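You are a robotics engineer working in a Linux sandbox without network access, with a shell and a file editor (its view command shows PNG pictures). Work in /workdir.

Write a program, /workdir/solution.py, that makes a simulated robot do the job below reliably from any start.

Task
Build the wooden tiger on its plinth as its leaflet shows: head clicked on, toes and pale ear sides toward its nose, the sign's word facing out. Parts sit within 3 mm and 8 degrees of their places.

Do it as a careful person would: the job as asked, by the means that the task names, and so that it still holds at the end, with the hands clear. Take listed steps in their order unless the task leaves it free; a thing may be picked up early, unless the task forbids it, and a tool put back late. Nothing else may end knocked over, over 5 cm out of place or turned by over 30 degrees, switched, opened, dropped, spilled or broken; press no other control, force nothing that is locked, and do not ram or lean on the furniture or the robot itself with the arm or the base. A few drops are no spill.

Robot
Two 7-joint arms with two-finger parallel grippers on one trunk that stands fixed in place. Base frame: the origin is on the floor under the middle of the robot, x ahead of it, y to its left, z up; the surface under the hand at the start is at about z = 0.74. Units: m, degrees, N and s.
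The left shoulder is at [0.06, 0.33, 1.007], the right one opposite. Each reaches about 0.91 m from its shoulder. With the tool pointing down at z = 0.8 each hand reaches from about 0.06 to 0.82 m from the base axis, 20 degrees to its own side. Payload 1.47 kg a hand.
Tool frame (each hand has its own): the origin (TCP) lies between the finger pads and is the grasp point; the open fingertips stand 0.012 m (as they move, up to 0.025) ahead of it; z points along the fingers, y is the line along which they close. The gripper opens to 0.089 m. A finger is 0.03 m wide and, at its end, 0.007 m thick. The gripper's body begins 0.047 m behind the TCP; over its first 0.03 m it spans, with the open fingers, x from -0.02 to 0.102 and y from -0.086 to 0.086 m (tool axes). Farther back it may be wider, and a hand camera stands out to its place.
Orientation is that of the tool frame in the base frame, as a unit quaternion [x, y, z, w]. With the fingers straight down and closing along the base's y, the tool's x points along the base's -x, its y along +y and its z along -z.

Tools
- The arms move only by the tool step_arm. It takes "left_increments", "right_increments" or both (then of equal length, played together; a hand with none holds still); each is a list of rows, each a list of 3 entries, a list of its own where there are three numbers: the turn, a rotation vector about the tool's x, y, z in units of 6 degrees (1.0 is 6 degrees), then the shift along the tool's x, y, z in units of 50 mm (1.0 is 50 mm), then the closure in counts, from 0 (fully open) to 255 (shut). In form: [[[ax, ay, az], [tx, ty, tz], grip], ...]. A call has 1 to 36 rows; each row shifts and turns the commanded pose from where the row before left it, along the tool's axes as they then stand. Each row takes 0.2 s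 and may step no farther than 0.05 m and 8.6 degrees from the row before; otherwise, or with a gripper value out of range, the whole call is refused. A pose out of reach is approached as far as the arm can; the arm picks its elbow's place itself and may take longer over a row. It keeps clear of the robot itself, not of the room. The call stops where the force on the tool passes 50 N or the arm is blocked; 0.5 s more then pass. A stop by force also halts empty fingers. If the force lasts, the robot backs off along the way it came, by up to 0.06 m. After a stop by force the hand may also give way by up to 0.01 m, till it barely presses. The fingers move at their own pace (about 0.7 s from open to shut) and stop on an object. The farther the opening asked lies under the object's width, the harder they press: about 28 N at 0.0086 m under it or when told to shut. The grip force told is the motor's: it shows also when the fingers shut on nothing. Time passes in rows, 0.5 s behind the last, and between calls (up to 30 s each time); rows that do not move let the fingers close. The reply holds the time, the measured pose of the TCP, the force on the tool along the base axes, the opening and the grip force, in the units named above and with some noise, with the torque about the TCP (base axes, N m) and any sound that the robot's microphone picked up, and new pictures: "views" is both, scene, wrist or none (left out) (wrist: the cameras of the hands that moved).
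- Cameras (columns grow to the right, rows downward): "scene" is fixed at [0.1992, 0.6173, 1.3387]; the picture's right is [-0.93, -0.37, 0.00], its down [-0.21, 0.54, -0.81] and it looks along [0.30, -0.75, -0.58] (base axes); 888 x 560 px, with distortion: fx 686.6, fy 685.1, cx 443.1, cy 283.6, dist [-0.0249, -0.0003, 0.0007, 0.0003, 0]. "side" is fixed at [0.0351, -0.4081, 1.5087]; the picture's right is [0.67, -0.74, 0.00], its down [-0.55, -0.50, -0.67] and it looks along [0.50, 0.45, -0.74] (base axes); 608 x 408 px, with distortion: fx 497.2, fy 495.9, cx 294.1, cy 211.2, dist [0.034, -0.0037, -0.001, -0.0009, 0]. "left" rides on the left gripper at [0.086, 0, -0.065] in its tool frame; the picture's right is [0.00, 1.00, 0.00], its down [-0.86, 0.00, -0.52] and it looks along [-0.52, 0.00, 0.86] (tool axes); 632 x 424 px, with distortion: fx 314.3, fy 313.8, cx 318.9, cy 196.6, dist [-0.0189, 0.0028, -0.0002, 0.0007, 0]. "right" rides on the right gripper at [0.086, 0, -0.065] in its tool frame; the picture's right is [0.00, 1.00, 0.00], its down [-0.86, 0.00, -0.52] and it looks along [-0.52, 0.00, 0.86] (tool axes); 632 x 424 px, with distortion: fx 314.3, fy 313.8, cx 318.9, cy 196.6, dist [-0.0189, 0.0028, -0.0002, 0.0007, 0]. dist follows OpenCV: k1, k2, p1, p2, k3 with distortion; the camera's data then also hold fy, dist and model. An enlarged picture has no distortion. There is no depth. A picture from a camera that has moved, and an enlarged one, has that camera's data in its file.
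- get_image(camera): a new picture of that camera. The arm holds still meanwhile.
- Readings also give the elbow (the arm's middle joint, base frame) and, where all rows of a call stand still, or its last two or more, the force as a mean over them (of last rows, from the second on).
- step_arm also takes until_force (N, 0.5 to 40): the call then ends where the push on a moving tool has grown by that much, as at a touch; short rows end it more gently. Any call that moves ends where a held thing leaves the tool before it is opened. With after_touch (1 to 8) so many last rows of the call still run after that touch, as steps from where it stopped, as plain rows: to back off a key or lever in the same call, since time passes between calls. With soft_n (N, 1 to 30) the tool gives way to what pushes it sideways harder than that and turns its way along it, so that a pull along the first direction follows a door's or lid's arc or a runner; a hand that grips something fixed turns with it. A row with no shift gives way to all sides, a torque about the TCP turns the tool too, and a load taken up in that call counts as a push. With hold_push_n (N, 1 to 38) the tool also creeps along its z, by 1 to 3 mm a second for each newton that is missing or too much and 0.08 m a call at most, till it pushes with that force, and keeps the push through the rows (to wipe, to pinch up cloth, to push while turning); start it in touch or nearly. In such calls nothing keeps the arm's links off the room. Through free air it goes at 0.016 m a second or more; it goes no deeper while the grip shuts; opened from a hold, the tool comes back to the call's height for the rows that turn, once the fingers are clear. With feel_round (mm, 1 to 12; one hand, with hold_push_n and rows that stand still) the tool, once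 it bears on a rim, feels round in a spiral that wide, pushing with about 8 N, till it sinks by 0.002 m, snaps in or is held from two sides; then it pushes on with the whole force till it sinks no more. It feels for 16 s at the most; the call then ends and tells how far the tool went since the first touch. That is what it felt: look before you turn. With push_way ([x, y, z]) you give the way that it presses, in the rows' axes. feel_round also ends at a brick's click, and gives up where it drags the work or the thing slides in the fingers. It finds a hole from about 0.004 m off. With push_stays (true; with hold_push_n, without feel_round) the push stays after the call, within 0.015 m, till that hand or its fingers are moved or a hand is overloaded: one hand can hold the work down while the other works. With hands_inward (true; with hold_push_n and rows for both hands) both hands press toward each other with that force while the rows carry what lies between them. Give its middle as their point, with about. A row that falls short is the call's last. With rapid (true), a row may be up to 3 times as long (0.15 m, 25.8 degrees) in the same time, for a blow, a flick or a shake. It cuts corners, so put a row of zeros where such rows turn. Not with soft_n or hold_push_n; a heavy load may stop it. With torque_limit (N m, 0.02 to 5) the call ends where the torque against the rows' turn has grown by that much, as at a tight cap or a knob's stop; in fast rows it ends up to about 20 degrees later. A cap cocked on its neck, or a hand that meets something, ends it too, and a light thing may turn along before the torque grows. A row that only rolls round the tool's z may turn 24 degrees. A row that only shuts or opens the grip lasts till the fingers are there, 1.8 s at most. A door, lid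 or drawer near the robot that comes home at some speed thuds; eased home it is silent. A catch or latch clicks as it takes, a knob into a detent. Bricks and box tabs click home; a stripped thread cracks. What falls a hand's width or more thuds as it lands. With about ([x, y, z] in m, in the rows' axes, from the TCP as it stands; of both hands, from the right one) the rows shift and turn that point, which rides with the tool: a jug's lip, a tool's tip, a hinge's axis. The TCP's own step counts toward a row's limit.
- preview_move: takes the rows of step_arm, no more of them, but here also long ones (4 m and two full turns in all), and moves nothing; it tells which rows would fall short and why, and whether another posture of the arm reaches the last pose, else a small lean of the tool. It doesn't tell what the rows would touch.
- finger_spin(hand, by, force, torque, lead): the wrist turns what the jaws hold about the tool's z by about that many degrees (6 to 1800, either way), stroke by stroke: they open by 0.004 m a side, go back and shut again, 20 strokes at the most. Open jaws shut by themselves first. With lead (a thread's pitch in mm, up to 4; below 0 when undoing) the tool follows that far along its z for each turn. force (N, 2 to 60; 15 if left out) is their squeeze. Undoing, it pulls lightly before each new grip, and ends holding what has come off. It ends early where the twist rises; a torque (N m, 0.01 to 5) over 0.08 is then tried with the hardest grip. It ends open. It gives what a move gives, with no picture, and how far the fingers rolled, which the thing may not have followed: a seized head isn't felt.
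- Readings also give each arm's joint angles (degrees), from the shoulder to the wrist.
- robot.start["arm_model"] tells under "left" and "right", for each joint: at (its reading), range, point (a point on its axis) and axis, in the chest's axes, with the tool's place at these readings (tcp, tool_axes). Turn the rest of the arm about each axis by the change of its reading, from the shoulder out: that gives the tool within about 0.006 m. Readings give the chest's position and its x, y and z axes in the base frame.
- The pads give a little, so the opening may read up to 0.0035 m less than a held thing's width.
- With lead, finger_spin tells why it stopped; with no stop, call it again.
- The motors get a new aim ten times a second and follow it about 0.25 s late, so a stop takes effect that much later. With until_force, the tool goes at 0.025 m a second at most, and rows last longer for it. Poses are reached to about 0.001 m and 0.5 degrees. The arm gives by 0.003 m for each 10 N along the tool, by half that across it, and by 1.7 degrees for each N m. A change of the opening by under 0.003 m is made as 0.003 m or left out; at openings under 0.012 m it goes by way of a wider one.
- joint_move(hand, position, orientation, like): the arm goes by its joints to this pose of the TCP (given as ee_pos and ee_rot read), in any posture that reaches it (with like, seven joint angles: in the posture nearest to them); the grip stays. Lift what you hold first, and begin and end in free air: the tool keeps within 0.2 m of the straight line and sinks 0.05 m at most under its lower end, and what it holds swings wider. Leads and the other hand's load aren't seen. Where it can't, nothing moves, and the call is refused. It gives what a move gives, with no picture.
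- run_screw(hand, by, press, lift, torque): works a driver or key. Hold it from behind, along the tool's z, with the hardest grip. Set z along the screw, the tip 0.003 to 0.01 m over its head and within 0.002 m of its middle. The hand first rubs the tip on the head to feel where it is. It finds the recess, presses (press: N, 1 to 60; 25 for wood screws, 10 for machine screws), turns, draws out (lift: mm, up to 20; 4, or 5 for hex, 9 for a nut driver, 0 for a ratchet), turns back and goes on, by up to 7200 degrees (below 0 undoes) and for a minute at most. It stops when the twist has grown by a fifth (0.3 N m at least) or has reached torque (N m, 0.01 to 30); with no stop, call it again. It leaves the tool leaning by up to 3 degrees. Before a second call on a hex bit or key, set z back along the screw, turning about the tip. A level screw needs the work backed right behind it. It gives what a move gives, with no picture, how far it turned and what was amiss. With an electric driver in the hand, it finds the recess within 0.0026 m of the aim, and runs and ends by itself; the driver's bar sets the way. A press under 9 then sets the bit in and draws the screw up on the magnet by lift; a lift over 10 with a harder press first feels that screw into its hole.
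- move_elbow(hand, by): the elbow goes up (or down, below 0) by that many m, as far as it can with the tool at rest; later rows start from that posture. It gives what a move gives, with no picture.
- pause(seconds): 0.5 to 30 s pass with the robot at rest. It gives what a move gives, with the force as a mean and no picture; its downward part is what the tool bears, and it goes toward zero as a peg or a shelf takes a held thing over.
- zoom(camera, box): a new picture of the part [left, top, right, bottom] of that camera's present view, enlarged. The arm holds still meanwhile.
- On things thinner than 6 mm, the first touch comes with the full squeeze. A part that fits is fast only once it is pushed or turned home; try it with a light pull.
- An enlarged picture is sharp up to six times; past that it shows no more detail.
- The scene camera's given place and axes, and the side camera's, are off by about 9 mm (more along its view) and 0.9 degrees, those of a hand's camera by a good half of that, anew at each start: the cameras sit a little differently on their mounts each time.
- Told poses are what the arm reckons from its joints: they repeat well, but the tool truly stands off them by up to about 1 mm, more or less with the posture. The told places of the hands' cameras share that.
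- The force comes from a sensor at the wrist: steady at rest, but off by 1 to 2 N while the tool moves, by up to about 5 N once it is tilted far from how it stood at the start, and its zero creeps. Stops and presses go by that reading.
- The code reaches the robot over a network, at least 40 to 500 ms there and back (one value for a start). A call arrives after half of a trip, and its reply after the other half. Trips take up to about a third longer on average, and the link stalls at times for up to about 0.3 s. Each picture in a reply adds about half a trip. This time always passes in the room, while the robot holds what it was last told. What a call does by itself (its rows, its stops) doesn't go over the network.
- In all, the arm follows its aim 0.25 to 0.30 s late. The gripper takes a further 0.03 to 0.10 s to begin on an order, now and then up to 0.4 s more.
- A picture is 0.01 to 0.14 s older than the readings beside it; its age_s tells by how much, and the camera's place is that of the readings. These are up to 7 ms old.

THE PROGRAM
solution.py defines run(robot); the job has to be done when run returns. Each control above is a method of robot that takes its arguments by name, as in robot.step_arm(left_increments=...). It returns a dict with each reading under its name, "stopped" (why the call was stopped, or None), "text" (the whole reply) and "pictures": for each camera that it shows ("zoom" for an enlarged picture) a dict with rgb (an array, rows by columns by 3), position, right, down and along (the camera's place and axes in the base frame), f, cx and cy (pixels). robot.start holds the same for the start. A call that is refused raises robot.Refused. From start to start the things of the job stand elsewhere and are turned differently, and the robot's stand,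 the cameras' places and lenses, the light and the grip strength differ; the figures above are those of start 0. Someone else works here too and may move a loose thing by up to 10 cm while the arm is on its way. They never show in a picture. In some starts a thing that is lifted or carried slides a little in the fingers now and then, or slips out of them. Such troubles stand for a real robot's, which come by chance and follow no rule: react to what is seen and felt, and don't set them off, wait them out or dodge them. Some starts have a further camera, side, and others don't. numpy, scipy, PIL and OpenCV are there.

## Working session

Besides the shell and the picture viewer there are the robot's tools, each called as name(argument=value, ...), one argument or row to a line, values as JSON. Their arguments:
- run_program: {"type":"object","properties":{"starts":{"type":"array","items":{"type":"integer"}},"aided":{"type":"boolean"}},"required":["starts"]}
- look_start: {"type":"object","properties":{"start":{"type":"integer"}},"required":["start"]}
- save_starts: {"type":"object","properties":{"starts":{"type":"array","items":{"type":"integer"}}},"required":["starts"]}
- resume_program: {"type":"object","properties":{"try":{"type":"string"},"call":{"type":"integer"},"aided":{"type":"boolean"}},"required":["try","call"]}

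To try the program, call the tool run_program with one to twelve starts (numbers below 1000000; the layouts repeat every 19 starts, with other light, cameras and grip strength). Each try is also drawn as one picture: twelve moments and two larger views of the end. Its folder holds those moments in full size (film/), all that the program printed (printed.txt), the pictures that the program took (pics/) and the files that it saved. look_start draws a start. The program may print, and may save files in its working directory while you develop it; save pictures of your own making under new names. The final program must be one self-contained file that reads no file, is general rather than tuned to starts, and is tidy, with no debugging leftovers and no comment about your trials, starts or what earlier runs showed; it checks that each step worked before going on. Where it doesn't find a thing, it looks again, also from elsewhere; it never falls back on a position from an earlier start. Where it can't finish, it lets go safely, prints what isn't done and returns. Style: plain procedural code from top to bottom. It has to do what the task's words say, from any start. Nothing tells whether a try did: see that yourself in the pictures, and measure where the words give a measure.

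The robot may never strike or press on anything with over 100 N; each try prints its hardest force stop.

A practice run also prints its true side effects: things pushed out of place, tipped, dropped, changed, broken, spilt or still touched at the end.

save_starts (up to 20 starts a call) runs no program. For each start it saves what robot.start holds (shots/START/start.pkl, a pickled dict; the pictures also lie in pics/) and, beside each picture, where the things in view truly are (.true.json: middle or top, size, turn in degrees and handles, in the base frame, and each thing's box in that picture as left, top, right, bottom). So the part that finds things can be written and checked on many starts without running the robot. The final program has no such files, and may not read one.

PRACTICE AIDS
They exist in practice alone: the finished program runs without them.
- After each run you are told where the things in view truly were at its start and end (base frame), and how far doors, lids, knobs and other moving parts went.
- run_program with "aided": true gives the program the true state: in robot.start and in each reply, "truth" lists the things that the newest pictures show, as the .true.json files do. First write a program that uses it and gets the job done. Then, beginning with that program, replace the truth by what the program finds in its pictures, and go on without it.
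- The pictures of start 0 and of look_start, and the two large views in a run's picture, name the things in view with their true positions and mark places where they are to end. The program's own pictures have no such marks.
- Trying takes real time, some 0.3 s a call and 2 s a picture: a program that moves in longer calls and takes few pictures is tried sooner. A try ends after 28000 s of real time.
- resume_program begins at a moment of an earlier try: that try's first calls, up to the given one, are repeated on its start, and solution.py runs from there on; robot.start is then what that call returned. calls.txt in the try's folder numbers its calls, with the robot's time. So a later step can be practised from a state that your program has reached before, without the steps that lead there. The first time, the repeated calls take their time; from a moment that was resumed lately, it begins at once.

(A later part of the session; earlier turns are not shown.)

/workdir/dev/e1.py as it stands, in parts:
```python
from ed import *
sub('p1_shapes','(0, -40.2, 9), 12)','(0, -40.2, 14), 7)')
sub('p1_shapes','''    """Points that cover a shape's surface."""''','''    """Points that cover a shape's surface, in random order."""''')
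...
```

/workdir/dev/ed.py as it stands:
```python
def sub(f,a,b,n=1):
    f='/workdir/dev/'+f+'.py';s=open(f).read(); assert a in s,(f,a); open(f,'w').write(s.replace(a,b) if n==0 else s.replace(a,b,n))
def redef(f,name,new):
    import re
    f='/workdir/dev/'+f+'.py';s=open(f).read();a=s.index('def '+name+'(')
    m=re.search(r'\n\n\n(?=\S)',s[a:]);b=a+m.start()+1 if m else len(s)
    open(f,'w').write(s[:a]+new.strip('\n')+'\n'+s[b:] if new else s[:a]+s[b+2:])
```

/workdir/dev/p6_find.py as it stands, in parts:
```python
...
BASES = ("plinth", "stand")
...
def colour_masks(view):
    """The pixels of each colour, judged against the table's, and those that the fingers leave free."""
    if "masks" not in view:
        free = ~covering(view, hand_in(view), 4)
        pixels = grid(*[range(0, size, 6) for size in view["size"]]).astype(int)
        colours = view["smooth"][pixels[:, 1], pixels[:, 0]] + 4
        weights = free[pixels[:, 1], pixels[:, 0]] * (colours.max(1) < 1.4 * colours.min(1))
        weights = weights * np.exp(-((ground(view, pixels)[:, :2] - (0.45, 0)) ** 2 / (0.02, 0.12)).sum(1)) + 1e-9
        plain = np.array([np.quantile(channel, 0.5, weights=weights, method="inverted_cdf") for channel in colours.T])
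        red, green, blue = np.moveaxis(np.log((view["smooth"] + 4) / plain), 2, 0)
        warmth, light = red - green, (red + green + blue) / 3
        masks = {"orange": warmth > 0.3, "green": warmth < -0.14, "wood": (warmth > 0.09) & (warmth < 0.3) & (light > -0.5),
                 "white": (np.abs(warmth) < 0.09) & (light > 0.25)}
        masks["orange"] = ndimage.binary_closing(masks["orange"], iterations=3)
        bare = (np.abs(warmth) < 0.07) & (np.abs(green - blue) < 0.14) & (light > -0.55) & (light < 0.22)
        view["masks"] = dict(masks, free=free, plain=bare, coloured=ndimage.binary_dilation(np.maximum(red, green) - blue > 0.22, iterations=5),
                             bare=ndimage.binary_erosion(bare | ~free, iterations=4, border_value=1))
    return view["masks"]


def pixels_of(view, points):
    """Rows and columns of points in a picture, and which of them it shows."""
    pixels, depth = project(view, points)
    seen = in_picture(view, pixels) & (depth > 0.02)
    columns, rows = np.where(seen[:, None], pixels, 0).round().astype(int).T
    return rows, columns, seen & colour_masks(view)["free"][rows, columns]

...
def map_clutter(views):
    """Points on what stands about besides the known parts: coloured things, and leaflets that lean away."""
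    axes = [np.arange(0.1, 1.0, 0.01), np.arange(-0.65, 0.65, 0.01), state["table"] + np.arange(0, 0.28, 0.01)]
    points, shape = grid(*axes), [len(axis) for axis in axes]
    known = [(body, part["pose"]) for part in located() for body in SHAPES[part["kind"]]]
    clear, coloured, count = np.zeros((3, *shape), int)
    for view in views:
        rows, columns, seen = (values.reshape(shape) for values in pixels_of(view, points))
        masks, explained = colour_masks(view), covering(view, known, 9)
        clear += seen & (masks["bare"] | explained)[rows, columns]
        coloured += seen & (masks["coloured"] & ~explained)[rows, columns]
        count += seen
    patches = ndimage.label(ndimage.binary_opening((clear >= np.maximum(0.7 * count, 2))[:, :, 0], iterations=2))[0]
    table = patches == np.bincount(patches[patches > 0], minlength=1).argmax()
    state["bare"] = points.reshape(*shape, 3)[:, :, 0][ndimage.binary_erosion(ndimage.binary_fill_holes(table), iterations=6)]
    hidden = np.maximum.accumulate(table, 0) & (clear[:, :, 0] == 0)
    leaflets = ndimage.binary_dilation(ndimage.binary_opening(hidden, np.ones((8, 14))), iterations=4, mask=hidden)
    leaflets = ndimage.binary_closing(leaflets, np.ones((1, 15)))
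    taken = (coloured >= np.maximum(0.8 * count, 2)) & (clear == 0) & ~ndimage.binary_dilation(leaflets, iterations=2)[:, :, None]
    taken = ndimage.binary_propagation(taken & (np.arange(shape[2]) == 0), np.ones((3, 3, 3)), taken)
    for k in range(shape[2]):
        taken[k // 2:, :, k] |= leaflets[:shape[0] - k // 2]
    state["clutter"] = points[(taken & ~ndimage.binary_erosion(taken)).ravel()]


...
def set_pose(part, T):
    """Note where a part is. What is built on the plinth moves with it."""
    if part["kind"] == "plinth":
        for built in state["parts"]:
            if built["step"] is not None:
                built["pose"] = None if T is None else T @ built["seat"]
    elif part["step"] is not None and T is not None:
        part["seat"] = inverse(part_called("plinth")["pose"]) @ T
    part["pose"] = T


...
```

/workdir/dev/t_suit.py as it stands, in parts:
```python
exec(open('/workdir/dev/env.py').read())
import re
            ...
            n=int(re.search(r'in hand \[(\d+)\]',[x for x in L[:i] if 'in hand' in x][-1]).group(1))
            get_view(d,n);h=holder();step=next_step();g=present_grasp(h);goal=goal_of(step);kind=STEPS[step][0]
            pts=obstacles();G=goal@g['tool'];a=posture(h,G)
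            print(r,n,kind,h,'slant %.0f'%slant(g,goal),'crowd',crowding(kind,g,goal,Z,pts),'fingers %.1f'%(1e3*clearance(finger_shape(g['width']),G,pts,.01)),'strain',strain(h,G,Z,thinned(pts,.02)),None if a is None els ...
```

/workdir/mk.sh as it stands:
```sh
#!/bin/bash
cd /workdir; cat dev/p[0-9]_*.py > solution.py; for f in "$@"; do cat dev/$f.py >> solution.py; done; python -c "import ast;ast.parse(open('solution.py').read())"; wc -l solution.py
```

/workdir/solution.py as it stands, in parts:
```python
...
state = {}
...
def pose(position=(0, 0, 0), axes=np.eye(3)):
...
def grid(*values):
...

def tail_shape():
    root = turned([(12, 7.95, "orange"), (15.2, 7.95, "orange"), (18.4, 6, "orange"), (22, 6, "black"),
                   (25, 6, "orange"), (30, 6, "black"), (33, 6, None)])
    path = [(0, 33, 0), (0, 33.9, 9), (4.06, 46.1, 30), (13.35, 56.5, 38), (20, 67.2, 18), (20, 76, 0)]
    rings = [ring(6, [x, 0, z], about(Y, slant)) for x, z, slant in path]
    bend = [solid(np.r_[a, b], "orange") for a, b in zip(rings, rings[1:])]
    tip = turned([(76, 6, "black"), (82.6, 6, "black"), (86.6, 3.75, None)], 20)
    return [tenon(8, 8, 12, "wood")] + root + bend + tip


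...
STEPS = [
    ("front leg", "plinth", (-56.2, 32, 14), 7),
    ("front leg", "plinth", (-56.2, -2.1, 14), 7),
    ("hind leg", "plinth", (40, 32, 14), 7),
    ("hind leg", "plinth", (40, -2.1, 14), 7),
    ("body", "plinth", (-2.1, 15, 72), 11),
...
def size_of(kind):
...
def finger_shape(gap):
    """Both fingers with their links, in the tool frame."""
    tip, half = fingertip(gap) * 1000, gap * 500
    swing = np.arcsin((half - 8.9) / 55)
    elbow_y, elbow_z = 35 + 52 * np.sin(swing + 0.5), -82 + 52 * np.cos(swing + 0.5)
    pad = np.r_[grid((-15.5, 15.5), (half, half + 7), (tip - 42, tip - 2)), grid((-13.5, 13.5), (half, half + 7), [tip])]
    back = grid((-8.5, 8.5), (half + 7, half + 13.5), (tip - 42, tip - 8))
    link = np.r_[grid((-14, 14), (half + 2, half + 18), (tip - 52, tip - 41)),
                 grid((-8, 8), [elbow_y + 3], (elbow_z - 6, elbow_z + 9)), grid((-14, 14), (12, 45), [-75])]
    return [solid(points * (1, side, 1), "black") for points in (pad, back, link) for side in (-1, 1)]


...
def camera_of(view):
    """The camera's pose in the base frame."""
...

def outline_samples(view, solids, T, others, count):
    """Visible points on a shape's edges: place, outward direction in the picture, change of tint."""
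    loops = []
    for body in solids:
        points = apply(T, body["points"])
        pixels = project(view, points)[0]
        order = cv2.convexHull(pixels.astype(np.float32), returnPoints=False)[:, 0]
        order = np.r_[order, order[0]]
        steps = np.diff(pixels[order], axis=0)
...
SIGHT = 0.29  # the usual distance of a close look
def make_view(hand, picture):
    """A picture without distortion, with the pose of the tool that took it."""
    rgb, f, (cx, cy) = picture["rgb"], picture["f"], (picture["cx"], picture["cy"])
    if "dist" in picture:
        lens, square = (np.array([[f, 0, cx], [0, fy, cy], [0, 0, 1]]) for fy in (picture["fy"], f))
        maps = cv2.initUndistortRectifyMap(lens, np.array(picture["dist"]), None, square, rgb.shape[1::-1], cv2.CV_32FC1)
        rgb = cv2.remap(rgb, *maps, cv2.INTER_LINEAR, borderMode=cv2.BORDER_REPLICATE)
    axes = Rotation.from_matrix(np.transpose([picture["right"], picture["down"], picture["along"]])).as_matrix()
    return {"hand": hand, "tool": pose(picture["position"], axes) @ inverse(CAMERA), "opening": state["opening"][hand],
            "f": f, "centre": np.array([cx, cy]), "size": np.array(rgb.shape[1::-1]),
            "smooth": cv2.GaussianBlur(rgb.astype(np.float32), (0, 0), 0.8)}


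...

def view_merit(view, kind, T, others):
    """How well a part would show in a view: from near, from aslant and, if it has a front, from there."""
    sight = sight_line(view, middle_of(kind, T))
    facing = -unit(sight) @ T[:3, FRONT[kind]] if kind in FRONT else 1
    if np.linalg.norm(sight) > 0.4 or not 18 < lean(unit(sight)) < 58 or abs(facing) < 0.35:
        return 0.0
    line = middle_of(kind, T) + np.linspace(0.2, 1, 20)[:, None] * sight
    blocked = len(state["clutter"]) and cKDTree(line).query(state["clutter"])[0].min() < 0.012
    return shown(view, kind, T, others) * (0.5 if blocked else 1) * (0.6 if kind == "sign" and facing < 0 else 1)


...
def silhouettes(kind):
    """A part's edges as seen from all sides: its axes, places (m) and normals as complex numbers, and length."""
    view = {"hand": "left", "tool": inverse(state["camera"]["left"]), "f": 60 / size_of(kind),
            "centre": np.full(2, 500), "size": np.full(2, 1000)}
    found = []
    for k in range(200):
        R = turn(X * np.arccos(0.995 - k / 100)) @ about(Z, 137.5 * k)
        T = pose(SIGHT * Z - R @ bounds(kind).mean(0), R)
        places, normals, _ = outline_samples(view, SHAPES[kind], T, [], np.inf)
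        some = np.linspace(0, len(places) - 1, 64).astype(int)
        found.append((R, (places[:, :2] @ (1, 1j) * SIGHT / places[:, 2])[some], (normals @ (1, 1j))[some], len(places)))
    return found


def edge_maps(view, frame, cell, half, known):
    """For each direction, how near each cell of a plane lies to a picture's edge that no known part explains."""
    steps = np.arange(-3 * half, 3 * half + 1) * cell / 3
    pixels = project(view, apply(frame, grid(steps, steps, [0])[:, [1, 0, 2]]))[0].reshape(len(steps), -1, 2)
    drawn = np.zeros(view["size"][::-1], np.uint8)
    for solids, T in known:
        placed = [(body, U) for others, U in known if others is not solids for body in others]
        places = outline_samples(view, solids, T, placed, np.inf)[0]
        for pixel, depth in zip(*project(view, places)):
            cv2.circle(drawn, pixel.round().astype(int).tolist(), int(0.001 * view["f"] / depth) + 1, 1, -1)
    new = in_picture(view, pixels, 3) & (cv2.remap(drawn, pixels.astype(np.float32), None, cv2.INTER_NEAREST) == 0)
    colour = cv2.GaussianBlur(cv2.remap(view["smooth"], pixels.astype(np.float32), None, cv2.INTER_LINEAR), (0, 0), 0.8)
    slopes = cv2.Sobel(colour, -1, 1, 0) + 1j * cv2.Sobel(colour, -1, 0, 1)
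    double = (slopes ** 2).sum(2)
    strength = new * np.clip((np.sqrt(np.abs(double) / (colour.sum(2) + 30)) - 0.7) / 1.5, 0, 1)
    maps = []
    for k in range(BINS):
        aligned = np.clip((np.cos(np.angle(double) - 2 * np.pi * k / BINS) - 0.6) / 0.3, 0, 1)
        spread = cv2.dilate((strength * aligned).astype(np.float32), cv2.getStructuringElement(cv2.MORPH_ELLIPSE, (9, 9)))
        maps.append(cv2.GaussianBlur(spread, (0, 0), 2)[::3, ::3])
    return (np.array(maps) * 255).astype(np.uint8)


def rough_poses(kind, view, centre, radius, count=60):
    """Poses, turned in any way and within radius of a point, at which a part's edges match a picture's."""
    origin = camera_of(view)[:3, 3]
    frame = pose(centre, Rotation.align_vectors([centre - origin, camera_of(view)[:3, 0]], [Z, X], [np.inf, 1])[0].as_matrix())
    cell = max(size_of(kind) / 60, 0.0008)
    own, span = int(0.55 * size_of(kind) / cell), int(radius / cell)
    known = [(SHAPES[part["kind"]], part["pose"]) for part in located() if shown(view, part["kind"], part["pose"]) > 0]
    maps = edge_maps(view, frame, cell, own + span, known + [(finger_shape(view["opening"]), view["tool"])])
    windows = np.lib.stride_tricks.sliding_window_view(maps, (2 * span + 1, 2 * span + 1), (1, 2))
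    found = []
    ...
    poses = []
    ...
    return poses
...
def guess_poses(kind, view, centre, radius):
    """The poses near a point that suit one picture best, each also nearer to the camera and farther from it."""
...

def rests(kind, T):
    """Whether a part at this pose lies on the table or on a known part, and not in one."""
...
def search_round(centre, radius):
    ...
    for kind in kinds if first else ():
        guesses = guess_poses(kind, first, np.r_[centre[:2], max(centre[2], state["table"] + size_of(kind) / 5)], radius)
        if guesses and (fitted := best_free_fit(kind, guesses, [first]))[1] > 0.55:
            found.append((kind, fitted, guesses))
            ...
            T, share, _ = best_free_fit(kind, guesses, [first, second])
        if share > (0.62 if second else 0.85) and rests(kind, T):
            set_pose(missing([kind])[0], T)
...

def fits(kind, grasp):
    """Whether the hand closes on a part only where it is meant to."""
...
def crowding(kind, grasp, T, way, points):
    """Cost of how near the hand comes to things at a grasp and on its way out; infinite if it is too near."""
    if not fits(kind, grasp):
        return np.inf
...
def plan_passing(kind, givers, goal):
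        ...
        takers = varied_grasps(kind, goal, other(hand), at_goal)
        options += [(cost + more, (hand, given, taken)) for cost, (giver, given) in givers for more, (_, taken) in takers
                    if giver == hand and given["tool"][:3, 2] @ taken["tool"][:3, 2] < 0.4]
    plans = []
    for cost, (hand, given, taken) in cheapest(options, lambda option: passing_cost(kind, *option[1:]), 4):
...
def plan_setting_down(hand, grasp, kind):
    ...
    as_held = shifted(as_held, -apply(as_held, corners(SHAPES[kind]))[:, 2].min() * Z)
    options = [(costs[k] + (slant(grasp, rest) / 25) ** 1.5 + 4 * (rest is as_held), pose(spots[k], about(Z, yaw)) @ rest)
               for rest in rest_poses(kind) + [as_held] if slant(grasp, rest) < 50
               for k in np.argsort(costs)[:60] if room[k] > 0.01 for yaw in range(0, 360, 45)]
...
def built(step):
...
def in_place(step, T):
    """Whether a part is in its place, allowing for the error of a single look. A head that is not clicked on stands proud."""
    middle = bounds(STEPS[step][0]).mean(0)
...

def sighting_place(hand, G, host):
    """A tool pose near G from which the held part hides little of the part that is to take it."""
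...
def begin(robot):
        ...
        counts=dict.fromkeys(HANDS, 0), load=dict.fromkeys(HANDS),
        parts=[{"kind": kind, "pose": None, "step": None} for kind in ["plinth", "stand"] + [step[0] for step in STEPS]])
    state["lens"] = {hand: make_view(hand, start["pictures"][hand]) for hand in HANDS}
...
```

```bash
cd /workdir/dev; export OMP_NUM_THREADS=1 OPENBLAS_NUM_THREADS=1; sed -i -E 's/\boutward\((hand|giver)\)/side_of(\1)/g' p[0-9]_*.py t_*.py; PYTHONPATH=. python - <<'EOF'
from ed import *
import re
def within(f,name,a,b):
    p='/workdir/dev/'+f+'.py';s=open(p).read();i=s.index('def '+name+'(');m=re.search(r'\n\n\n(?=\S)',s[i:]);j=i+m.start() if m else len(s)
    new=re.sub(r'\b'+a+r'\b',b,s[i:j]);assert new!=s[i:j];open(p,'w').write(s[:i]+new+s[j:])
within('p1_shapes','tail_shape','slant','tilt')
within('p2_hand','finger_shape','swing','angle')
within('p3_fit','outline_samples','run','course')
within('p4_arm','carry','run','course')
within('p5_look','view_merit','blocked','screened')
within('p8_build','sighting_place','spot','stance')
within('p8_build','next_step','loose','unused')
sub('p6_find','''        for built in state["parts"]:
            if built["step"] is not None:
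                built["pose"] = None if T is None else T @ built["seat"]''','''        for piece in state["parts"]:
            if piece["step"] is not None:
                piece["pose"] = None if T is None else T @ piece["seat"]''')
sub('p7_plan','def fits(kind, grasp)','def closes_cleanly(kind, grasp)');sub('p7_plan','if not fits(kind, grasp)','if not closes_cleanly(kind, grasp)')
sub('p7_plan','"fits"','"clean"',0);sub('p8_build','"fits"','"clean"',0)
sub('p6_search','def rests(','def lies_firm(');sub('p6_search','and rests(kind, T)','and lies_firm(kind, T)')
sub('p4_arm','''def side_of(hand):
''','''def side_of(hand):
    """The sign of y on a hand's own side."""
''')
sub('p2_hand','''(tip - 42, tip - 2)), grid((-13.5''','''(tip - 42, tip - 2)),
                grid((-13.5''')
sub('p5_look','''        maps = cv2.initUndistortRectifyMap(lens, np.array(picture["dist"]), None, square, rgb.shape[1::-1], cv2.CV_32FC1)
''','''        maps = cv2.initUndistortRectifyMap(lens, np.array(picture["dist"]), None, square, size, cv2.CV_32FC1)
''')
sub('p5_look','''    if "dist" in picture:''','''    size = rgb.shape[1::-1]
    if "dist" in picture:''')
sub('p5_look','np.array(rgb.shape[1::-1])','np.array(size)')
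s=open('p6_find.py').read();a=s.index('        masks = {"orange": warmth');b=s.index('    return view["masks"]')
open('p6_find.py','w').write(s[:a]+'''        bare = (np.abs(warmth) < 0.07) & (np.abs(green - blue) < 0.14) & (light > -0.55) & (light < 0.22)
        view["masks"] = {
            "orange": ndimage.binary_closing(warmth > 0.3, iterations=3),
            "green": warmth < -0.14,
            "wood": (warmth > 0.09) & (warmth < 0.3) & (light > -0.5),
            "white": (np.abs(warmth) < 0.09) & (light > 0.25),
            "coloured": ndimage.binary_dilation(np.maximum(red, green) - blue > 0.22, iterations=5),
            "plain": bare,
            "bare": ndimage.binary_erosion(bare | ~free, iterations=4, border_value=1),
            "free": free,
        }
'''+s[b:])
sub('p6_find','''    state["bare"] = points.reshape(*shape, 3)[:, :, 0][ndimage.binary_erosion(ndimage.binary_fill_holes(table), iterations=6)]
''','''    inland = ndimage.binary_erosion(ndimage.binary_fill_holes(table), iterations=6)
    state["bare"] = points.reshape(*shape, 3)[inland, 0]
''')
sub('p6_find','''    taken = (coloured >= np.maximum(0.8 * count, 2)) & (clear == 0) & ~ndimage.binary_dilation(leaflets, iterations=2)[:, :, None]
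''','''    taken = (coloured >= np.maximum(0.8 * count, 2)) & (clear == 0)
    taken[ndimage.binary_dilation(leaflets, iterations=2)] = False
''')
sub('p6_find','''    """Points on what stands about besides the known parts: coloured things, and leaflets that lean away."""''','''    """Note the table's top, and points on what else stands about: coloured things, and leaflets that lean away."""''')
sub('p6_search','''        found.append((R, (places[:, :2] @ (1, 1j) * SIGHT / places[:, 2])[some], (normals @ (1, 1j))[some], len(places)))
''','''        flat = places[:, :2] @ (1, 1j) * SIGHT / places[:, 2]
        found.append((R, flat[some], normals[some] @ (1, 1j), len(places)))
''')
sub('p6_search','''    maps = []
''','''    maps, disc = [], cv2.getStructuringElement(cv2.MORPH_ELLIPSE, (9, 9))
''')
sub('p6_search','''astype(np.float32), cv2.getStructuringElement(cv2.MORPH_ELLIPSE, (9, 9)))''','''astype(np.float32), disc)''')
sub('p6_search','''    origin = camera_of(view)[:3, 3]
    frame = pose(centre, Rotation.align_vectors([centre - origin, camera_of(view)[:3, 0]], [Z, X], [np.inf, 1])[0].as_matrix())
''','''    right, _, _, origin = camera_of(view)[:3].T
    frame = pose(centre, Rotation.align_vectors([centre - origin, right], [Z, X], [np.inf, 1])[0].as_matrix())
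''')
sub('p6_search','''        guesses = guess_poses(kind, first, np.r_[centre[:2], max(centre[2], state["table"] + size_of(kind) / 5)], radius)
''','''        height = max(centre[2], state["table"] + size_of(kind) / 5)
        guesses = guess_poses(kind, first, np.r_[centre[:2], height], radius)
''')
sub('p7_plan','''    level = np.c_[-Z, -side_of(giver) * Y, np.cross(Z, side_of(giver) * Y)] @ np.c_[along, across, np.cross(along, across)].T
''','''    inward = -side_of(giver) * Y
    level = np.c_[-Z, inward, np.cross(-Z, inward)] @ np.c_[along, across, np.cross(along, across)].T
''')
sub('p7_plan','''        options += [(cost + more, (hand, given, taken)) for cost, (giver, given) in givers for more, (_, taken) in takers
''','''        options += [(cost + more, (hand, given, taken))
                    for cost, (giver, given) in givers for more, (_, taken) in takers
''')
sub('p7_plan','''4 * (rest is as_held), pose(spots[k]''','''4 * (rest is as_held),
                pose(spots[k]''')
sub('p8_build','''    """Whether a part is in its place, allowing for the error of a single look. A head that is not clicked on stands proud."""''','''    """Whether a part is in its place, allowing for the error of a single look. An unclicked head stands proud."""''')
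sub('p8_build','''        parts=[{"kind": kind, "pose": None, "step": None} for kind in ["plinth", "stand"] + [step[0] for step in STEPS]])''','''        parts=[{"kind": kind, "pose": None, "step": None} for kind in BASES + tuple(step[0] for step in STEPS)])''')
EOF
cd ..; ./mk.sh; awk 'length>120{print FILENAME":"FNR": "$0}' dev/p[0-9]_*.py; grep -n "fits(\|rests(\|outward(" dev/*.py | grep -v "best_fit\|refit\|free_fit" | head; grep -n "#" solution.py | grep -v "# ---" | cut -c1-150; python dev/t_new.py 018_start11 | cut -c1-120; python dev/t_suit.py 020_start34; cat dev/t_rest.py | head -30
```

```text
2225 solution.py
dev/ex4.py:18:    park=lambda h:pose([.25,.5*outward(h),1.15],downward(45*outward(h)))
dev/ex4.py:24:        s=outward(h)
dev/t_s2.py:10:        print(ns,kind,[(round(f[1],2),int(f[2])) for f in F[:3]],round(s,2),np.round(middle_of(kind,T)*1e3),T[2,:3],rests(kind,T))
97:# A part is a list of coloured convex solids, given in mm. Its origin lies under
98:# its middle, z points up and the finished tiger looks along -x.
233:# The leaflet's steps: the part, what it goes onto, its place there (mm) and how far it sinks in (mm).
335:# The gripper's body and flange, the box on its back, and the camera on its stalk.
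349:# Redness, greenness and darkness that each colour has against the bare table.
830:FRONT = {"ear": 0, "sign": 1}  # the axis against which a flat part faces
831:SIGHT = 0.29  # the usual distance of a close look
1076:# Where the stand holds things upright.
1081:# Where the left hand looks over the table from: position, yaw and pitch. The right one mirrors it.
1366:BINS = 12  # directions into which edges are sorted
1541:# Where the pads may pinch a part: the middle (mm), the lines along which they may close,
1542:# the width there (mm) and a cost for being second choice.
1561:STAND_OFF = 0.075  # how far from a grasp the hand stops to look
1899:# Where to tap for a hole that is not quite at its measured place, in two rounds: close round it, then farther out.
018_start11 83 ['front leg'] [([458, 185, 754], 60)]
    colour [('hind leg', [646, -102, 773])] | was ["[108 204s] sear8', 'front leg 0.90'] [('front leg', '(451 188 750)',
018_start11 334 ['head'] [([447, 172, 764], 65), ([267, 409, 741], 24), ([506, 108, 901], 17)]
    colour [('head', [449, 174, 762])] | was ["[352 621s] sear['head 1.00', 'head 1.00'] [('head', '(454 171 762)', '(-0
018_start11 522 ['sign'] [([427, 175, 759], 54), ([586, 97, 749], 40), ([265, 410, 741], 22)]
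    colour [] | was ["[539 945s] sear ['sign 0.95', 'sign 0.95'] [('sign', '(426 174 756)', '(0.00 0.01 1.00)')]"]
020_start34 104 ear right slant 3 crowd 0.13273457161023294 fingers 4.2 strain inf [45. 39. -0. 63. -1. 80. -7.] now [43. 38.  3. 62. -2. 82. -6.] [-0.5  1.9 39.4]
exec(open('/workdir/dev/env.py').read())
run_=sys.argv[1];kinds=sys.argv[2].split(',')
d=load_run(run_);base=copy.deepcopy(state['parts']);state['load']=dict.fromkeys(HANDS);rng=np.random.default_rng(1)
pl=part_called('plinth')
for step,(kind,*_) in enumerate(STEPS):
    if kind.split()[0] not in kinds or step in (1,3,8): continue
    state['parts']=[dict(p,step=None) for p in base if p['kind'] in BASES]
    for i in range(step):
        state['parts'].append(dict(kind=STEPS[i][0],pose=goal_of(i),step=i))
    goal=goal_of(step)
    spots=state['bare'];room=cKDTree(obstacles()[:,:2]).query(spots[:,:2])[0];spots=spots[(room>.09)&(np.linalg.norm(spots[:,:2]-(.45,0),axis=1)<.3)]
    for rest in rest_poses(kind):
        o=[]
        for k in range(int(sys.argv[3])):
            part=dict(kind=kind,pose=pose(rng.choice(spots),about(Z,rng.uniform(0,360)))@rest,step=None);state['parts'].append(part)
            t=time.time();p=plan_transfer(part,goal);t=time.time()-t
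            state['parts'].pop()
            if p is None: o.append('NONE');continue
            c,h,g=p
            direct=slant(g,goal)<52 and station(kind,goal,None)(h,g)<np.inf
            how='D' if direct else 'P' if plan_passing(kind,[(0,(h,g))],goal) else 'ONLY-MOVED'
            o.append('%s%.1f[p%d s%d %ds]'%(how,c,g['pinch'],slant(g,part['pose']),t))
        print(kind,np.round(rest[2,:3],2),' '.join(o),flush=True)
```

```bash
cd /workdir; cp -r dev keep/dev_ctx5b; ./mk.sh log
```

```text
2362 solution.py
```

run_program(
  starts=[24,26,28,30,36,46,50,56],
)

```text
start 24: the program ran to its end; ended at 861 s after 460 calls; force stops 0; side effects: none; picture: runs/021_start24/film.png
truly, at the start (base frame, m): tiger plinth middle [0.422, 0.147, 0.751], turned -89.0 degrees; front leg middle [0.267, -0.003, 0.774], turned 178.0 degrees; front leg middle [0.293, 0.398, 0.774], turned -124.0 degrees; hind leg middle [0.389, 0.353, 0.774], turned -69.0 degrees; hind leg middle [0.293, 0.265, 0.774], turned -165.0 degrees; tiger body middle [0.494, 0.35, 0.779], turned 107.0 degrees; neck ruff middle [0.543, 0.158, 0.747], turned -2.0 degrees; tiger ear middle [0.477, -0.089, 0.763], turned -120.0 degrees; tiger ear middle [0.452, -0.133, 0.763], turned -120.0 degrees; tiger tail middle [0.546, 0.027, 0.747], turned 6.0 degrees; name sign middle [0.404, -0.111, 0.761], turned -120.0 degrees; tiger head middle [0.286, 0.165, 0.763], turned -99.0 degrees; long rose stem middle [0.505, -0.288, 0.832], turned -90.0 degrees; parts stand middle [0.428, -0.125, 0.748], turned -120.0 degrees; short rose stem middle [0.445, -0.29, 0.812], turned -90.0 degrees; leaf sprig middle [0.385, -0.29, 0.795], turned -90.0 degrees
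truly, at the end (base frame, m): tiger plinth middle [0.422, 0.147, 0.751], turned -89.0 degrees; front leg middle [0.454, 0.204, 0.788], turned -89.0 degrees; front leg middle [0.42, 0.203, 0.788], turned -89.0 degrees; hind leg middle [0.421, 0.106, 0.788], turned -89.0 degrees; hind leg middle [0.455, 0.106, 0.788], turned -89.0 degrees; tiger body middle [0.439, 0.148, 0.851], turned -90.0 degrees; neck ruff middle [0.438, 0.196, 0.871], turned -67.0 degrees; tiger ear middle [0.454, 0.192, 0.931], turned -88.0 degrees; tiger ear middle [0.423, 0.191, 0.931], turned -89.0 degrees; tiger tail middle [0.439, 0.084, 0.896], turned -90.0 degrees; name sign middle [0.383, 0.146, 0.771], turned -89.0 degrees; tiger head middle [0.438, 0.203, 0.902], turned -89.0 degrees; leaf sprig middle [0.385, -0.35, 0.795], turned -90.0 degrees; moss block middle [0.285, -0.54, 0.758], turned -90.0 degrees; leaf sprig middle [0.325, -0.29, 0.795], turned -90.0 degrees; short rose stem middle [0.445, -0.35, 0.812], turned -90.0 degrees
[460] The tiger is built.
built 11 calls 460 cpu 132 MB 355

start 26: the program ran to its end; ended at 754 s after 415 calls; force stops 0; side effects: none; picture: runs/021_start26/film.png
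truly, at the start (base frame, m): tiger plinth middle [0.368, -0.071, 0.751], turned 86.0 degrees; front leg middle [0.443, 0.078, 0.774], turned 16.0 degrees; front leg middle [0.524, 0.128, 0.774], turned -147.0 degrees; hind leg middle [0.382, 0.252, 0.774], turned 6.0 degrees; hind leg middle [0.373, 0.138, 0.774], turned 162.0 degrees; tiger body middle [0.558, 0.254, 0.779], turned 152.0 degrees; neck ruff middle [0.348, -0.27, 0.747], turned 95.0 degrees; tiger ear middle [0.525, -0.113, 0.763], turned -80.0 degrees; tiger ear middle [0.534, -0.162, 0.763], turned -80.0 degrees; tiger tail middle [0.52, -0.27, 0.747], turned -85.0 degrees; name sign middle [0.483, -0.176, 0.761], turned -80.0 degrees; tiger head middle [0.493, -0.01, 0.763], turned -122.0 degrees; long rose stem middle [0.556, -0.388, 0.832], turned -90.0 degrees; short rose stem middle [0.495, -0.39, 0.812], turned -90.0 degrees; leaf sprig middle [0.435, -0.39, 0.795], turned -90.0 degrees; leaf sprig middle [0.375, -0.39, 0.795], turned -90.0 degrees
truly, at the end (base frame, m): tiger plinth middle [0.368, -0.071, 0.751], turned 86.0 degrees; front leg middle [0.332, -0.124, 0.788], turned 86.0 degrees; front leg middle [0.367, -0.126, 0.788], turned 86.0 degrees; hind leg middle [0.374, -0.029, 0.788], turned 86.0 degrees; hind leg middle [0.339, -0.027, 0.788], turned 87.0 degrees; tiger body middle [0.354, -0.069, 0.851], turned 86.0 degrees; neck ruff middle [0.352, -0.118, 0.871], turned -80.0 degrees; tiger ear middle [0.335, -0.112, 0.931], turned 87.0 degrees; tiger ear middle [0.366, -0.114, 0.931], turned 87.0 degrees; tiger tail middle [0.358, -0.003, 0.896], turned 86.0 degrees; name sign middle [0.408, -0.073, 0.771], turned 86.0 degrees; tiger head middle [0.35, -0.124, 0.902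], turned 86.0 degrees; leaf sprig middle [0.375, -0.39, 0.795], turned -90.0 degrees; leaf sprig middle [0.435, -0.45, 0.795], turned -90.0 degrees; leaf sprig middle [0.435, -0.39, 0.795], turned -90.0 degrees; short rose stem middle [0.495, -0.45, 0.812], turned -90.0 degrees
[415] The tiger is built.
built 11 calls 415 cpu 97 MB 358

start 28: the program ran to its end; ended at 901 s after 537 calls; force stops 0; side effects: none; picture: runs/021_start28/film.png
truly, at the start (base frame, m): tiger plinth middle [0.438, 0.012, 0.751], turned -90.0 degrees; front leg middle [0.393, 0.175, 0.774], turned -105.0 degrees; front leg middle [0.333, 0.005, 0.774], turned -83.0 degrees; hind leg middle [0.3, 0.235, 0.774], turned -1.0 degrees; hind leg middle [0.54, 0.035, 0.774], turned -143.0 degrees; tiger body middle [0.482, 0.256, 0.779], turned -6.0 degrees; neck ruff middle [0.623, -0.203, 0.747], turned -86.0 degrees; tiger ear middle [0.521, -0.156, 0.763], turned -82.0 degrees; tiger ear middle [0.527, -0.206, 0.763], turned -82.0 degrees; tiger tail middle [0.548, -0.054, 0.748], turned -18.0 degrees; name sign middle [0.475, -0.218, 0.761], turned -82.0 degrees; tiger head middle [0.32, -0.088, 0.763], turned -76.0 degrees; parts stand middle [0.503, -0.214, 0.748], turned -82.0 degrees; leaf sprig middle [0.435, -0.39, 0.795], turned -90.0 degrees; long rose stem middle [0.556, -0.388, 0.832], turned -90.0 degrees; short rose stem middle [0.495, -0.39, 0.812], turned -90.0 degrees
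truly, at the end (base frame, m): tiger plinth middle [0.439, 0.013, 0.751], turned -90.0 degrees; front leg middle [0.437, 0.069, 0.788], turned -90.0 degrees; front leg middle [0.471, 0.069, 0.788], turned -90.0 degrees; hind leg middle [0.437, -0.028, 0.788], turned -90.0 degrees; hind leg middle [0.471, -0.028, 0.788], turned -90.0 degrees; tiger body middle [0.454, 0.014, 0.851], turned -90.0 degrees; neck ruff middle [0.455, 0.063, 0.871], turned -132.0 degrees; tiger ear middle [0.47, 0.058, 0.931], turned -90.0 degrees; tiger ear middle [0.439, 0.058, 0.931], turned -89.0 degrees; tiger tail middle [0.455, -0.05, 0.896], turned -89.0 degrees; name sign middle [0.398, 0.013, 0.771], turned -89.0 degrees; tiger head middle [0.454, 0.069, 0.902], turned -90.0 degrees; leaf sprig middle [0.375, -0.39, 0.795], turned -90.0 degrees; leaf sprig middle [0.435, -0.45, 0.795], turned -90.0 degrees; leaf sprig middle [0.435, -0.39, 0.795], turned -90.0 degrees; short rose stem middle [0.495, -0.45, 0.812], turned -90.0 degrees
truly, parts that move: light switch rocker turns from -7 (shut) to 7 (open) degrees: 7 at the start, 7 to 7 on the way, 7 at the end
[287] Taking stock, since the ear slipped out of the fingers.
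[326] Taking stock, since there is no way to take up the ear.
[459] Taking stock, since the sign slipped out of the fingers.
[537] The tiger is built.
built 11 calls 537 cpu 159 MB 379

start 30: the program ran to its end; ended at 650 s after 411 calls; force stops 0; side effects: none; picture: runs/021_start30/film.png
truly, at the start (base frame, m): tiger plinth middle [0.477, 0.067, 0.751], turned -159.0 degrees; front leg middle [0.368, 0.2, 0.774], turned 67.0 degrees; front leg middle [0.376, 0.288, 0.774], turned 61.0 degrees; hind leg middle [0.319, 0.172, 0.774], turned 89.0 degrees; hind leg middle [0.267, 0.325, 0.774], turned -51.0 degrees; tiger body middle [0.492, 0.295, 0.779], turned -57.0 degrees; neck ruff middle [0.28, 0.052, 0.747], turned -30.0 degrees; tiger ear middle [0.468, -0.086, 0.763], turned -89.0 degrees; tiger ear middle [0.469, -0.136, 0.763], turned -89.0 degrees; tiger tail middle [0.558, -0.153, 0.747], turned -130.0 degrees; name sign middle [0.416, -0.142, 0.761], turned -89.0 degrees; tiger head middle [0.282, -0.048, 0.763], turned 16.0 degrees; parts stand middle [0.444, -0.141, 0.748], turned -89.0 degrees; long rose stem middle [0.505, -0.339, 0.832], turned -90.0 degrees; short rose stem middle [0.445, -0.34, 0.812], turned -90.0 degrees; leaf sprig middle [0.385, -0.34, 0.795], turned -90.0 degrees
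truly, at the end (base frame, m): tiger plinth middle [0.477, 0.067, 0.751], turned -159.0 degrees; front leg middle [0.541, 0.059, 0.788], turned -159.0 degrees; front leg middle [0.529, 0.09, 0.788], turned -159.0 degrees; hind leg middle [0.451, 0.023, 0.788], turned -159.0 degrees; hind leg middle [0.438, 0.055, 0.788], turned -158.0 degrees; tiger body middle [0.483, 0.054, 0.851], turned -158.0 degrees; neck ruff middle [0.528, 0.072, 0.871], turned -83.0 degrees; tiger ear middle [0.53, 0.056, 0.931], turned -159.0 degrees; tiger ear middle [0.518, 0.085, 0.931], turned -160.0 degrees; tiger tail middle [0.422, 0.03, 0.896], turned -158.0 degrees; name sign middle [0.462, 0.104, 0.771], turned -159.0 degrees; tiger head middle [0.535, 0.075, 0.902], turned -159.0 degrees; leaf sprig middle [0.385, -0.4, 0.795], turned -90.0 degrees; leaf sprig middle [0.325, -0.34, 0.795], turned -90.0 degrees; short rose stem middle [0.445, -0.4, 0.812], turned -90.0 degrees; leaf sprig middle [0.385, -0.34, 0.795], turned -90.0 degrees
[411] The tiger is built.
built 11 calls 411 cpu 106 MB 356

start 36: the program ran to its end; ended at 673 s after 419 calls; force stops 0; side effects: none; picture: runs/021_start36/film.png
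truly, at the start (base frame, m): tiger plinth middle [0.495, 0.06, 0.751], turned -90.0 degrees; front leg middle [0.465, 0.218, 0.774], turned -179.0 degrees; front leg middle [0.635, 0.11, 0.774], turned -110.0 degrees; hind leg middle [0.353, 0.195, 0.774], turned -76.0 degrees; hind leg middle [0.349, 0.119, 0.774], turned 6.0 degrees; tiger body middle [0.604, 0.264, 0.779], turned 77.0 degrees; neck ruff middle [0.423, -0.201, 0.747], turned 63.0 degrees; tiger ear middle [0.625, -0.133, 0.763], turned -84.0 degrees; tiger ear middle [0.63, -0.183, 0.763], turned -84.0 degrees; tiger tail middle [0.62, -0.013, 0.747], turned -119.0 degrees; name sign middle [0.578, -0.193, 0.761], turned -84.0 degrees; tiger head middle [0.38, 0.038, 0.763], turned -115.0 degrees; long rose stem middle [0.605, -0.339, 0.832], turned -90.0 degrees; short rose stem middle [0.545, -0.34, 0.812], turned -90.0 degrees; leaf sprig middle [0.485, -0.34, 0.795], turned -90.0 degrees; leaf sprig middle [0.425, -0.34, 0.795], turned -90.0 degrees
truly, at the end (base frame, m): tiger plinth middle [0.495, 0.06, 0.751], turned -90.0 degrees; front leg middle [0.528, 0.115, 0.788], turned -90.0 degrees; front leg middle [0.493, 0.116, 0.788], turned -90.0 degrees; hind leg middle [0.493, 0.019, 0.788], turned -90.0 degrees; hind leg middle [0.528, 0.018, 0.788], turned -90.0 degrees; tiger body middle [0.511, 0.06, 0.851], turned -90.0 degrees; neck ruff middle [0.511, 0.109, 0.871], turned -7.0 degrees; tiger ear middle [0.496, 0.104, 0.931], turned -89.0 degrees; tiger ear middle [0.527, 0.104, 0.931], turned -89.0 degrees; tiger tail middle [0.51, -0.006, 0.896], turned -90.0 degrees; name sign middle [0.455, 0.06, 0.771], turned -90.0 degrees; tiger head middle [0.511, 0.115, 0.902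], turned -90.0 degrees; leaf sprig middle [0.425, -0.34, 0.795], turned -90.0 degrees; leaf sprig middle [0.485, -0.4, 0.795], turned -90.0 degrees; moss block middle [0.385, -0.59, 0.758], turned -90.0 degrees; leaf sprig middle [0.485, -0.34, 0.795], turned -90.0 degrees
[419] The tiger is built.
built 11 calls 419 cpu 91 MB 357

start 46: the program ran to its end; ended at 635 s after 422 calls; force stops 0; side effects: none; picture: runs/021_start46/film.png
truly, at the start (base frame, m): tiger plinth middle [0.412, 0.13, 0.751], turned -84.0 degrees; front leg middle [0.37, 0.293, 0.774], turned 72.0 degrees; front leg middle [0.34, 0.407, 0.774], turned 169.0 degrees; hind leg middle [0.52, 0.086, 0.774], turned -136.0 degrees; hind leg middle [0.282, 0.102, 0.774], turned 136.0 degrees; tiger body middle [0.457, 0.374, 0.779], turned 1.0 degrees; neck ruff middle [0.326, -0.038, 0.747], turned 171.0 degrees; tiger ear middle [0.537, -0.092, 0.763], turned -102.0 degrees; tiger ear middle [0.527, -0.141, 0.763], turned -102.0 degrees; tiger tail middle [0.23, -0.027, 0.747], turned 129.0 degrees; name sign middle [0.474, -0.134, 0.761], turned -102.0 degrees; tiger head middle [0.304, -0.147, 0.763], turned -178.0 degrees; long rose stem middle [0.505, -0.288, 0.832], turned -90.0 degrees; short rose stem middle [0.445, -0.29, 0.812], turned -90.0 degrees; parts stand middle [0.501, -0.14, 0.748], turned -102.0 degrees; long rose stem middle [0.506, -0.348, 0.832], turned -90.0 degrees
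truly, at the end (base frame, m): tiger plinth middle [0.412, 0.13, 0.751], turned -84.0 degrees; front leg middle [0.439, 0.188, 0.788], turned -84.0 degrees; front leg middle [0.405, 0.185, 0.788], turned -84.0 degrees; hind leg middle [0.449, 0.092, 0.788], turned -84.0 degrees; hind leg middle [0.414, 0.088, 0.788], turned -84.0 degrees; tiger body middle [0.428, 0.13, 0.851], turned -84.0 degrees; neck ruff middle [0.423, 0.179, 0.871], turned 62.0 degrees; tiger ear middle [0.408, 0.173, 0.931], turned -83.0 degrees; tiger ear middle [0.439, 0.176, 0.931], turned -83.0 degrees; tiger tail middle [0.435, 0.067, 0.896], turned -83.0 degrees; name sign middle [0.373, 0.125, 0.771], turned -84.0 degrees; tiger head middle [0.422, 0.185, 0.902], turned -84.0 degrees; leaf sprig middle [0.385, -0.35, 0.795], turned -90.0 degrees; moss block middle [0.285, -0.54, 0.758], turned -90.0 degrees; leaf sprig middle [0.325, -0.29, 0.795], turned -90.0 degrees; short rose stem middle [0.445, -0.35, 0.812], turned -90.0 degrees
[422] The tiger is built.
built 11 calls 422 cpu 93 MB 359

start 50: the program ran to its end; ended at 724 s after 447 calls; force stops 0; side effects: none; picture: runs/021_start50/film.png
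truly, at the start (base frame, m): tiger plinth middle [0.464, 0.014, 0.751], turned 121.0 degrees; front leg middle [0.295, 0.208, 0.774], turned 67.0 degrees; front leg middle [0.453, 0.168, 0.774], turned 171.0 degrees; hind leg middle [0.357, -0.156, 0.774], turned 32.0 degrees; hind leg middle [0.392, 0.188, 0.774], turned 39.0 degrees; tiger body middle [0.485, 0.274, 0.779], turned -75.0 degrees; neck ruff middle [0.295, 0.126, 0.747], turned 162.0 degrees; tiger ear middle [0.48, -0.145, 0.763], turned -82.0 degrees; tiger ear middle [0.487, -0.195, 0.763], turned -82.0 degrees; tiger tail middle [0.276, -0.2, 0.748], turned 118.0 degrees; name sign middle [0.435, -0.207, 0.761], turned -82.0 degrees; tiger head middle [0.272, -0.03, 0.763], turned 129.0 degrees; long rose stem middle [0.506, -0.388, 0.832], turned -90.0 degrees; parts stand middle [0.463, -0.203, 0.748], turned -82.0 degrees; short rose stem middle [0.445, -0.39, 0.812], turned -90.0 degrees; leaf sprig middle [0.385, -0.39, 0.795], turned -90.0 degrees
truly, at the end (base frame, m): tiger plinth middle [0.464, 0.014, 0.751], turned 121.0 degrees; front leg middle [0.495, -0.033, 0.788], turned 121.0 degrees; front leg middle [0.466, -0.05, 0.788], turned 121.0 degrees; hind leg middle [0.445, 0.051, 0.788], turned 121.0 degrees; hind leg middle [0.416, 0.033, 0.788], turned 120.0 degrees; tiger body middle [0.453, 0.007, 0.851], turned 121.0 degrees; neck ruff middle [0.478, -0.035, 0.871], turned -158.0 degrees; tiger ear middle [0.489, -0.023, 0.931], turned 121.0 degrees; tiger ear middle [0.462, -0.039, 0.931], turned 121.0 degrees; tiger tail middle [0.418, 0.063, 0.896], turned 121.0 degrees; name sign middle [0.498, 0.035, 0.771], turned 121.0 degrees; tiger head middle [0.481, -0.041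, 0.902], turned 121.0 degrees; leaf sprig middle [0.325, -0.39, 0.795], turned -90.0 degrees; leaf sprig middle [0.385, -0.45, 0.795], turned -90.0 degrees; leaf sprig middle [0.385, -0.39, 0.795], turned -90.0 degrees; short rose stem middle [0.445, -0.45, 0.812], turned -90.0 degrees
truly, parts that move: light switch rocker turns from -7 (shut) to 7 (open) degrees: 7 at the start, 7 to 7 on the way, 7 at the end
[447] The tiger is built.
built 11 calls 447 cpu 103 MB 356

start 56: the program ran to its end; ended at 782 s after 484 calls; force stops 0; side effects: none; picture: runs/021_start56/film.png
truly, at the start (base frame, m): tiger plinth middle [0.363, 0.079, 0.751], turned -58.0 degrees; front leg middle [0.505, 0.035, 0.774], turned 37.0 degrees; front leg middle [0.548, 0.341, 0.774], turned 142.0 degrees; hind leg middle [0.506, 0.179, 0.774], turned 125.0 degrees; hind leg middle [0.508, 0.242, 0.774], turned 158.0 degrees; tiger body middle [0.582, 0.091, 0.779], turned 101.0 degrees; neck ruff middle [0.383, -0.168, 0.747], turned 146.0 degrees; tiger ear middle [0.552, -0.136, 0.763], turned -103.0 degrees; tiger ear middle [0.541, -0.185, 0.763], turned -103.0 degrees; tiger tail middle [0.54, -0.042, 0.748], turned 89.0 degrees; name sign middle [0.488, -0.178, 0.761], turned -103.0 degrees; tiger head middle [0.37, -0.261, 0.763], turned 99.0 degrees; long rose stem middle [0.555, -0.338, 0.832], turned -90.0 degrees; leaf sprig middle [0.435, -0.34, 0.795], turned -90.0 degrees; short rose stem middle [0.495, -0.34, 0.812], turned -90.0 degrees; leaf sprig middle [0.375, -0.34, 0.795], turned -90.0 degrees
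truly, at the end (base frame, m): tiger plinth middle [0.363, 0.079, 0.751], turned -58.0 degrees; front leg middle [0.36, 0.145, 0.788], turned -58.0 degrees; front leg middle [0.331, 0.126, 0.788], turned -58.0 degrees; hind leg middle [0.412, 0.063, 0.788], turned -58.0 degrees; hind leg middle [0.383, 0.044, 0.788], turned -57.0 degrees; tiger body middle [0.376, 0.089, 0.851], turned -57.0 degrees; neck ruff middle [0.35, 0.13, 0.871], turned 108.0 degrees; tiger ear middle [0.339, 0.118, 0.931], turned -56.0 degrees; tiger ear middle [0.365, 0.135, 0.931], turned -56.0 degrees; tiger tail middle [0.412, 0.033, 0.896], turned -57.0 degrees; name sign middle [0.329, 0.059, 0.771], turned -57.0 degrees; tiger head middle [0.346, 0.135, 0.902], turned -58.0 degrees; leaf sprig middle [0.375, -0.34, 0.795], turned -90.0 degrees; leaf sprig middle [0.435, -0.4, 0.795], turned -90.0 degrees; moss block middle [0.335, -0.59, 0.758], turned -90.0 degrees; leaf sprig middle [0.435, -0.34, 0.795], turned -90.0 degrees
[234] Taking stock, since the head slipped out of the fingers.
[483] The tiger is built.
built 11 calls 483 cpu 125 MB 358
```

```bash
cd /workdir; ls; cat mk.sh; wc -l solution.py dev/p*.py; ls runs | tail -20
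```

```text
dev
keep
mk.sh
ortho.py
pics
runs
sheet.py
shots
show.py
solution.py
start0
truth.py
#!/bin/bash
cd /workdir; cat dev/p[0-9]_*.py > solution.py; for f in "$@"; do cat dev/$f.py >> solution.py; done; python -c "import ast;ast.parse(open('solution.py').read())"; wc -l solution.py
  2362 solution.py
    93 dev/p0_head.py
   209 dev/p1_shapes.py
    42 dev/p2_hand.py
   175 dev/p3_fit.py
   305 dev/p4_arm.py
   246 dev/p5_look.py
   291 dev/p6_find.py
   175 dev/p6_search.py
   227 dev/p7_plan.py
   462 dev/p8_build.py
  4587 total
019_start33
019_start34
019_start35
019_start37
020_start19
020_start20
020_start21
020_start22
020_start23
020_start25
020_start32
020_start34
021_start24
021_start26
021_start28
021_start30
021_start36
021_start46
021_start50
021_start56
```

```bash
cd /workdir; grep -v "^\S* \S*     [lr] " runs/021_start28/log.txt | awk -F'[][ ]' '$2>=270 && $2<=360' | grep -v confirm | cut -c1-170
```

```text
[274 420s]   pushed ear (-0.0 0.2 -0.4)(0.1 0.4 -0.3)
[277 423s]   measure ear [80] (0.8 -0.1 1.4)(-0.1 -0.5 0.1) 0.97 240 
[277 423s] MOUNTED 7 ear (0.1 0.8 1.4)(0.5 -0.1 0.1)
[277 423s]   plan ear 0.2 cpu 0
[277 423s] take right ear (0 0 44) slant 1 cost 0.2
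[280 426s]   measure ear [81] (-2.5 -1.0 -0.0)(0.5 -0.0 -0.1) 0.67 240 x19
[283 430s]   measure ear [81, 82] (0.6 0.3 1.3)(0.2 0.3 0.1) 0.55 255 x19
[285 433s]   gap 8.0 of 7.8
[287 436s] PRINT Taking stock, since the ear slipped out of the fingers.
[321 498s] identify ear [97] 5 (526 -155 763) yaw 98 0.24 138 rival ear 0.16 210 rejected
[322 498s] identify ear [98] 5 (533 -205 763) yaw 101 0.09 134 rival ear 0.08 206 rejected
[326 506s] search (523 -178 758) r 38 [99, 100] True ['ear 0.93', 'ear 0.84'] [('ear', '(524 -183 759)', '(1.00 -0.07 0.02)')]
[326 506s]   plan ear None cpu 2
[326 506s] PRINT Taking stock, since there is no way to take up the ear.
[359 573s]   plan ear 9.3 cpu 4
[359 573s] take right ear (23 0 -6) slant 4 cost 3.0
```

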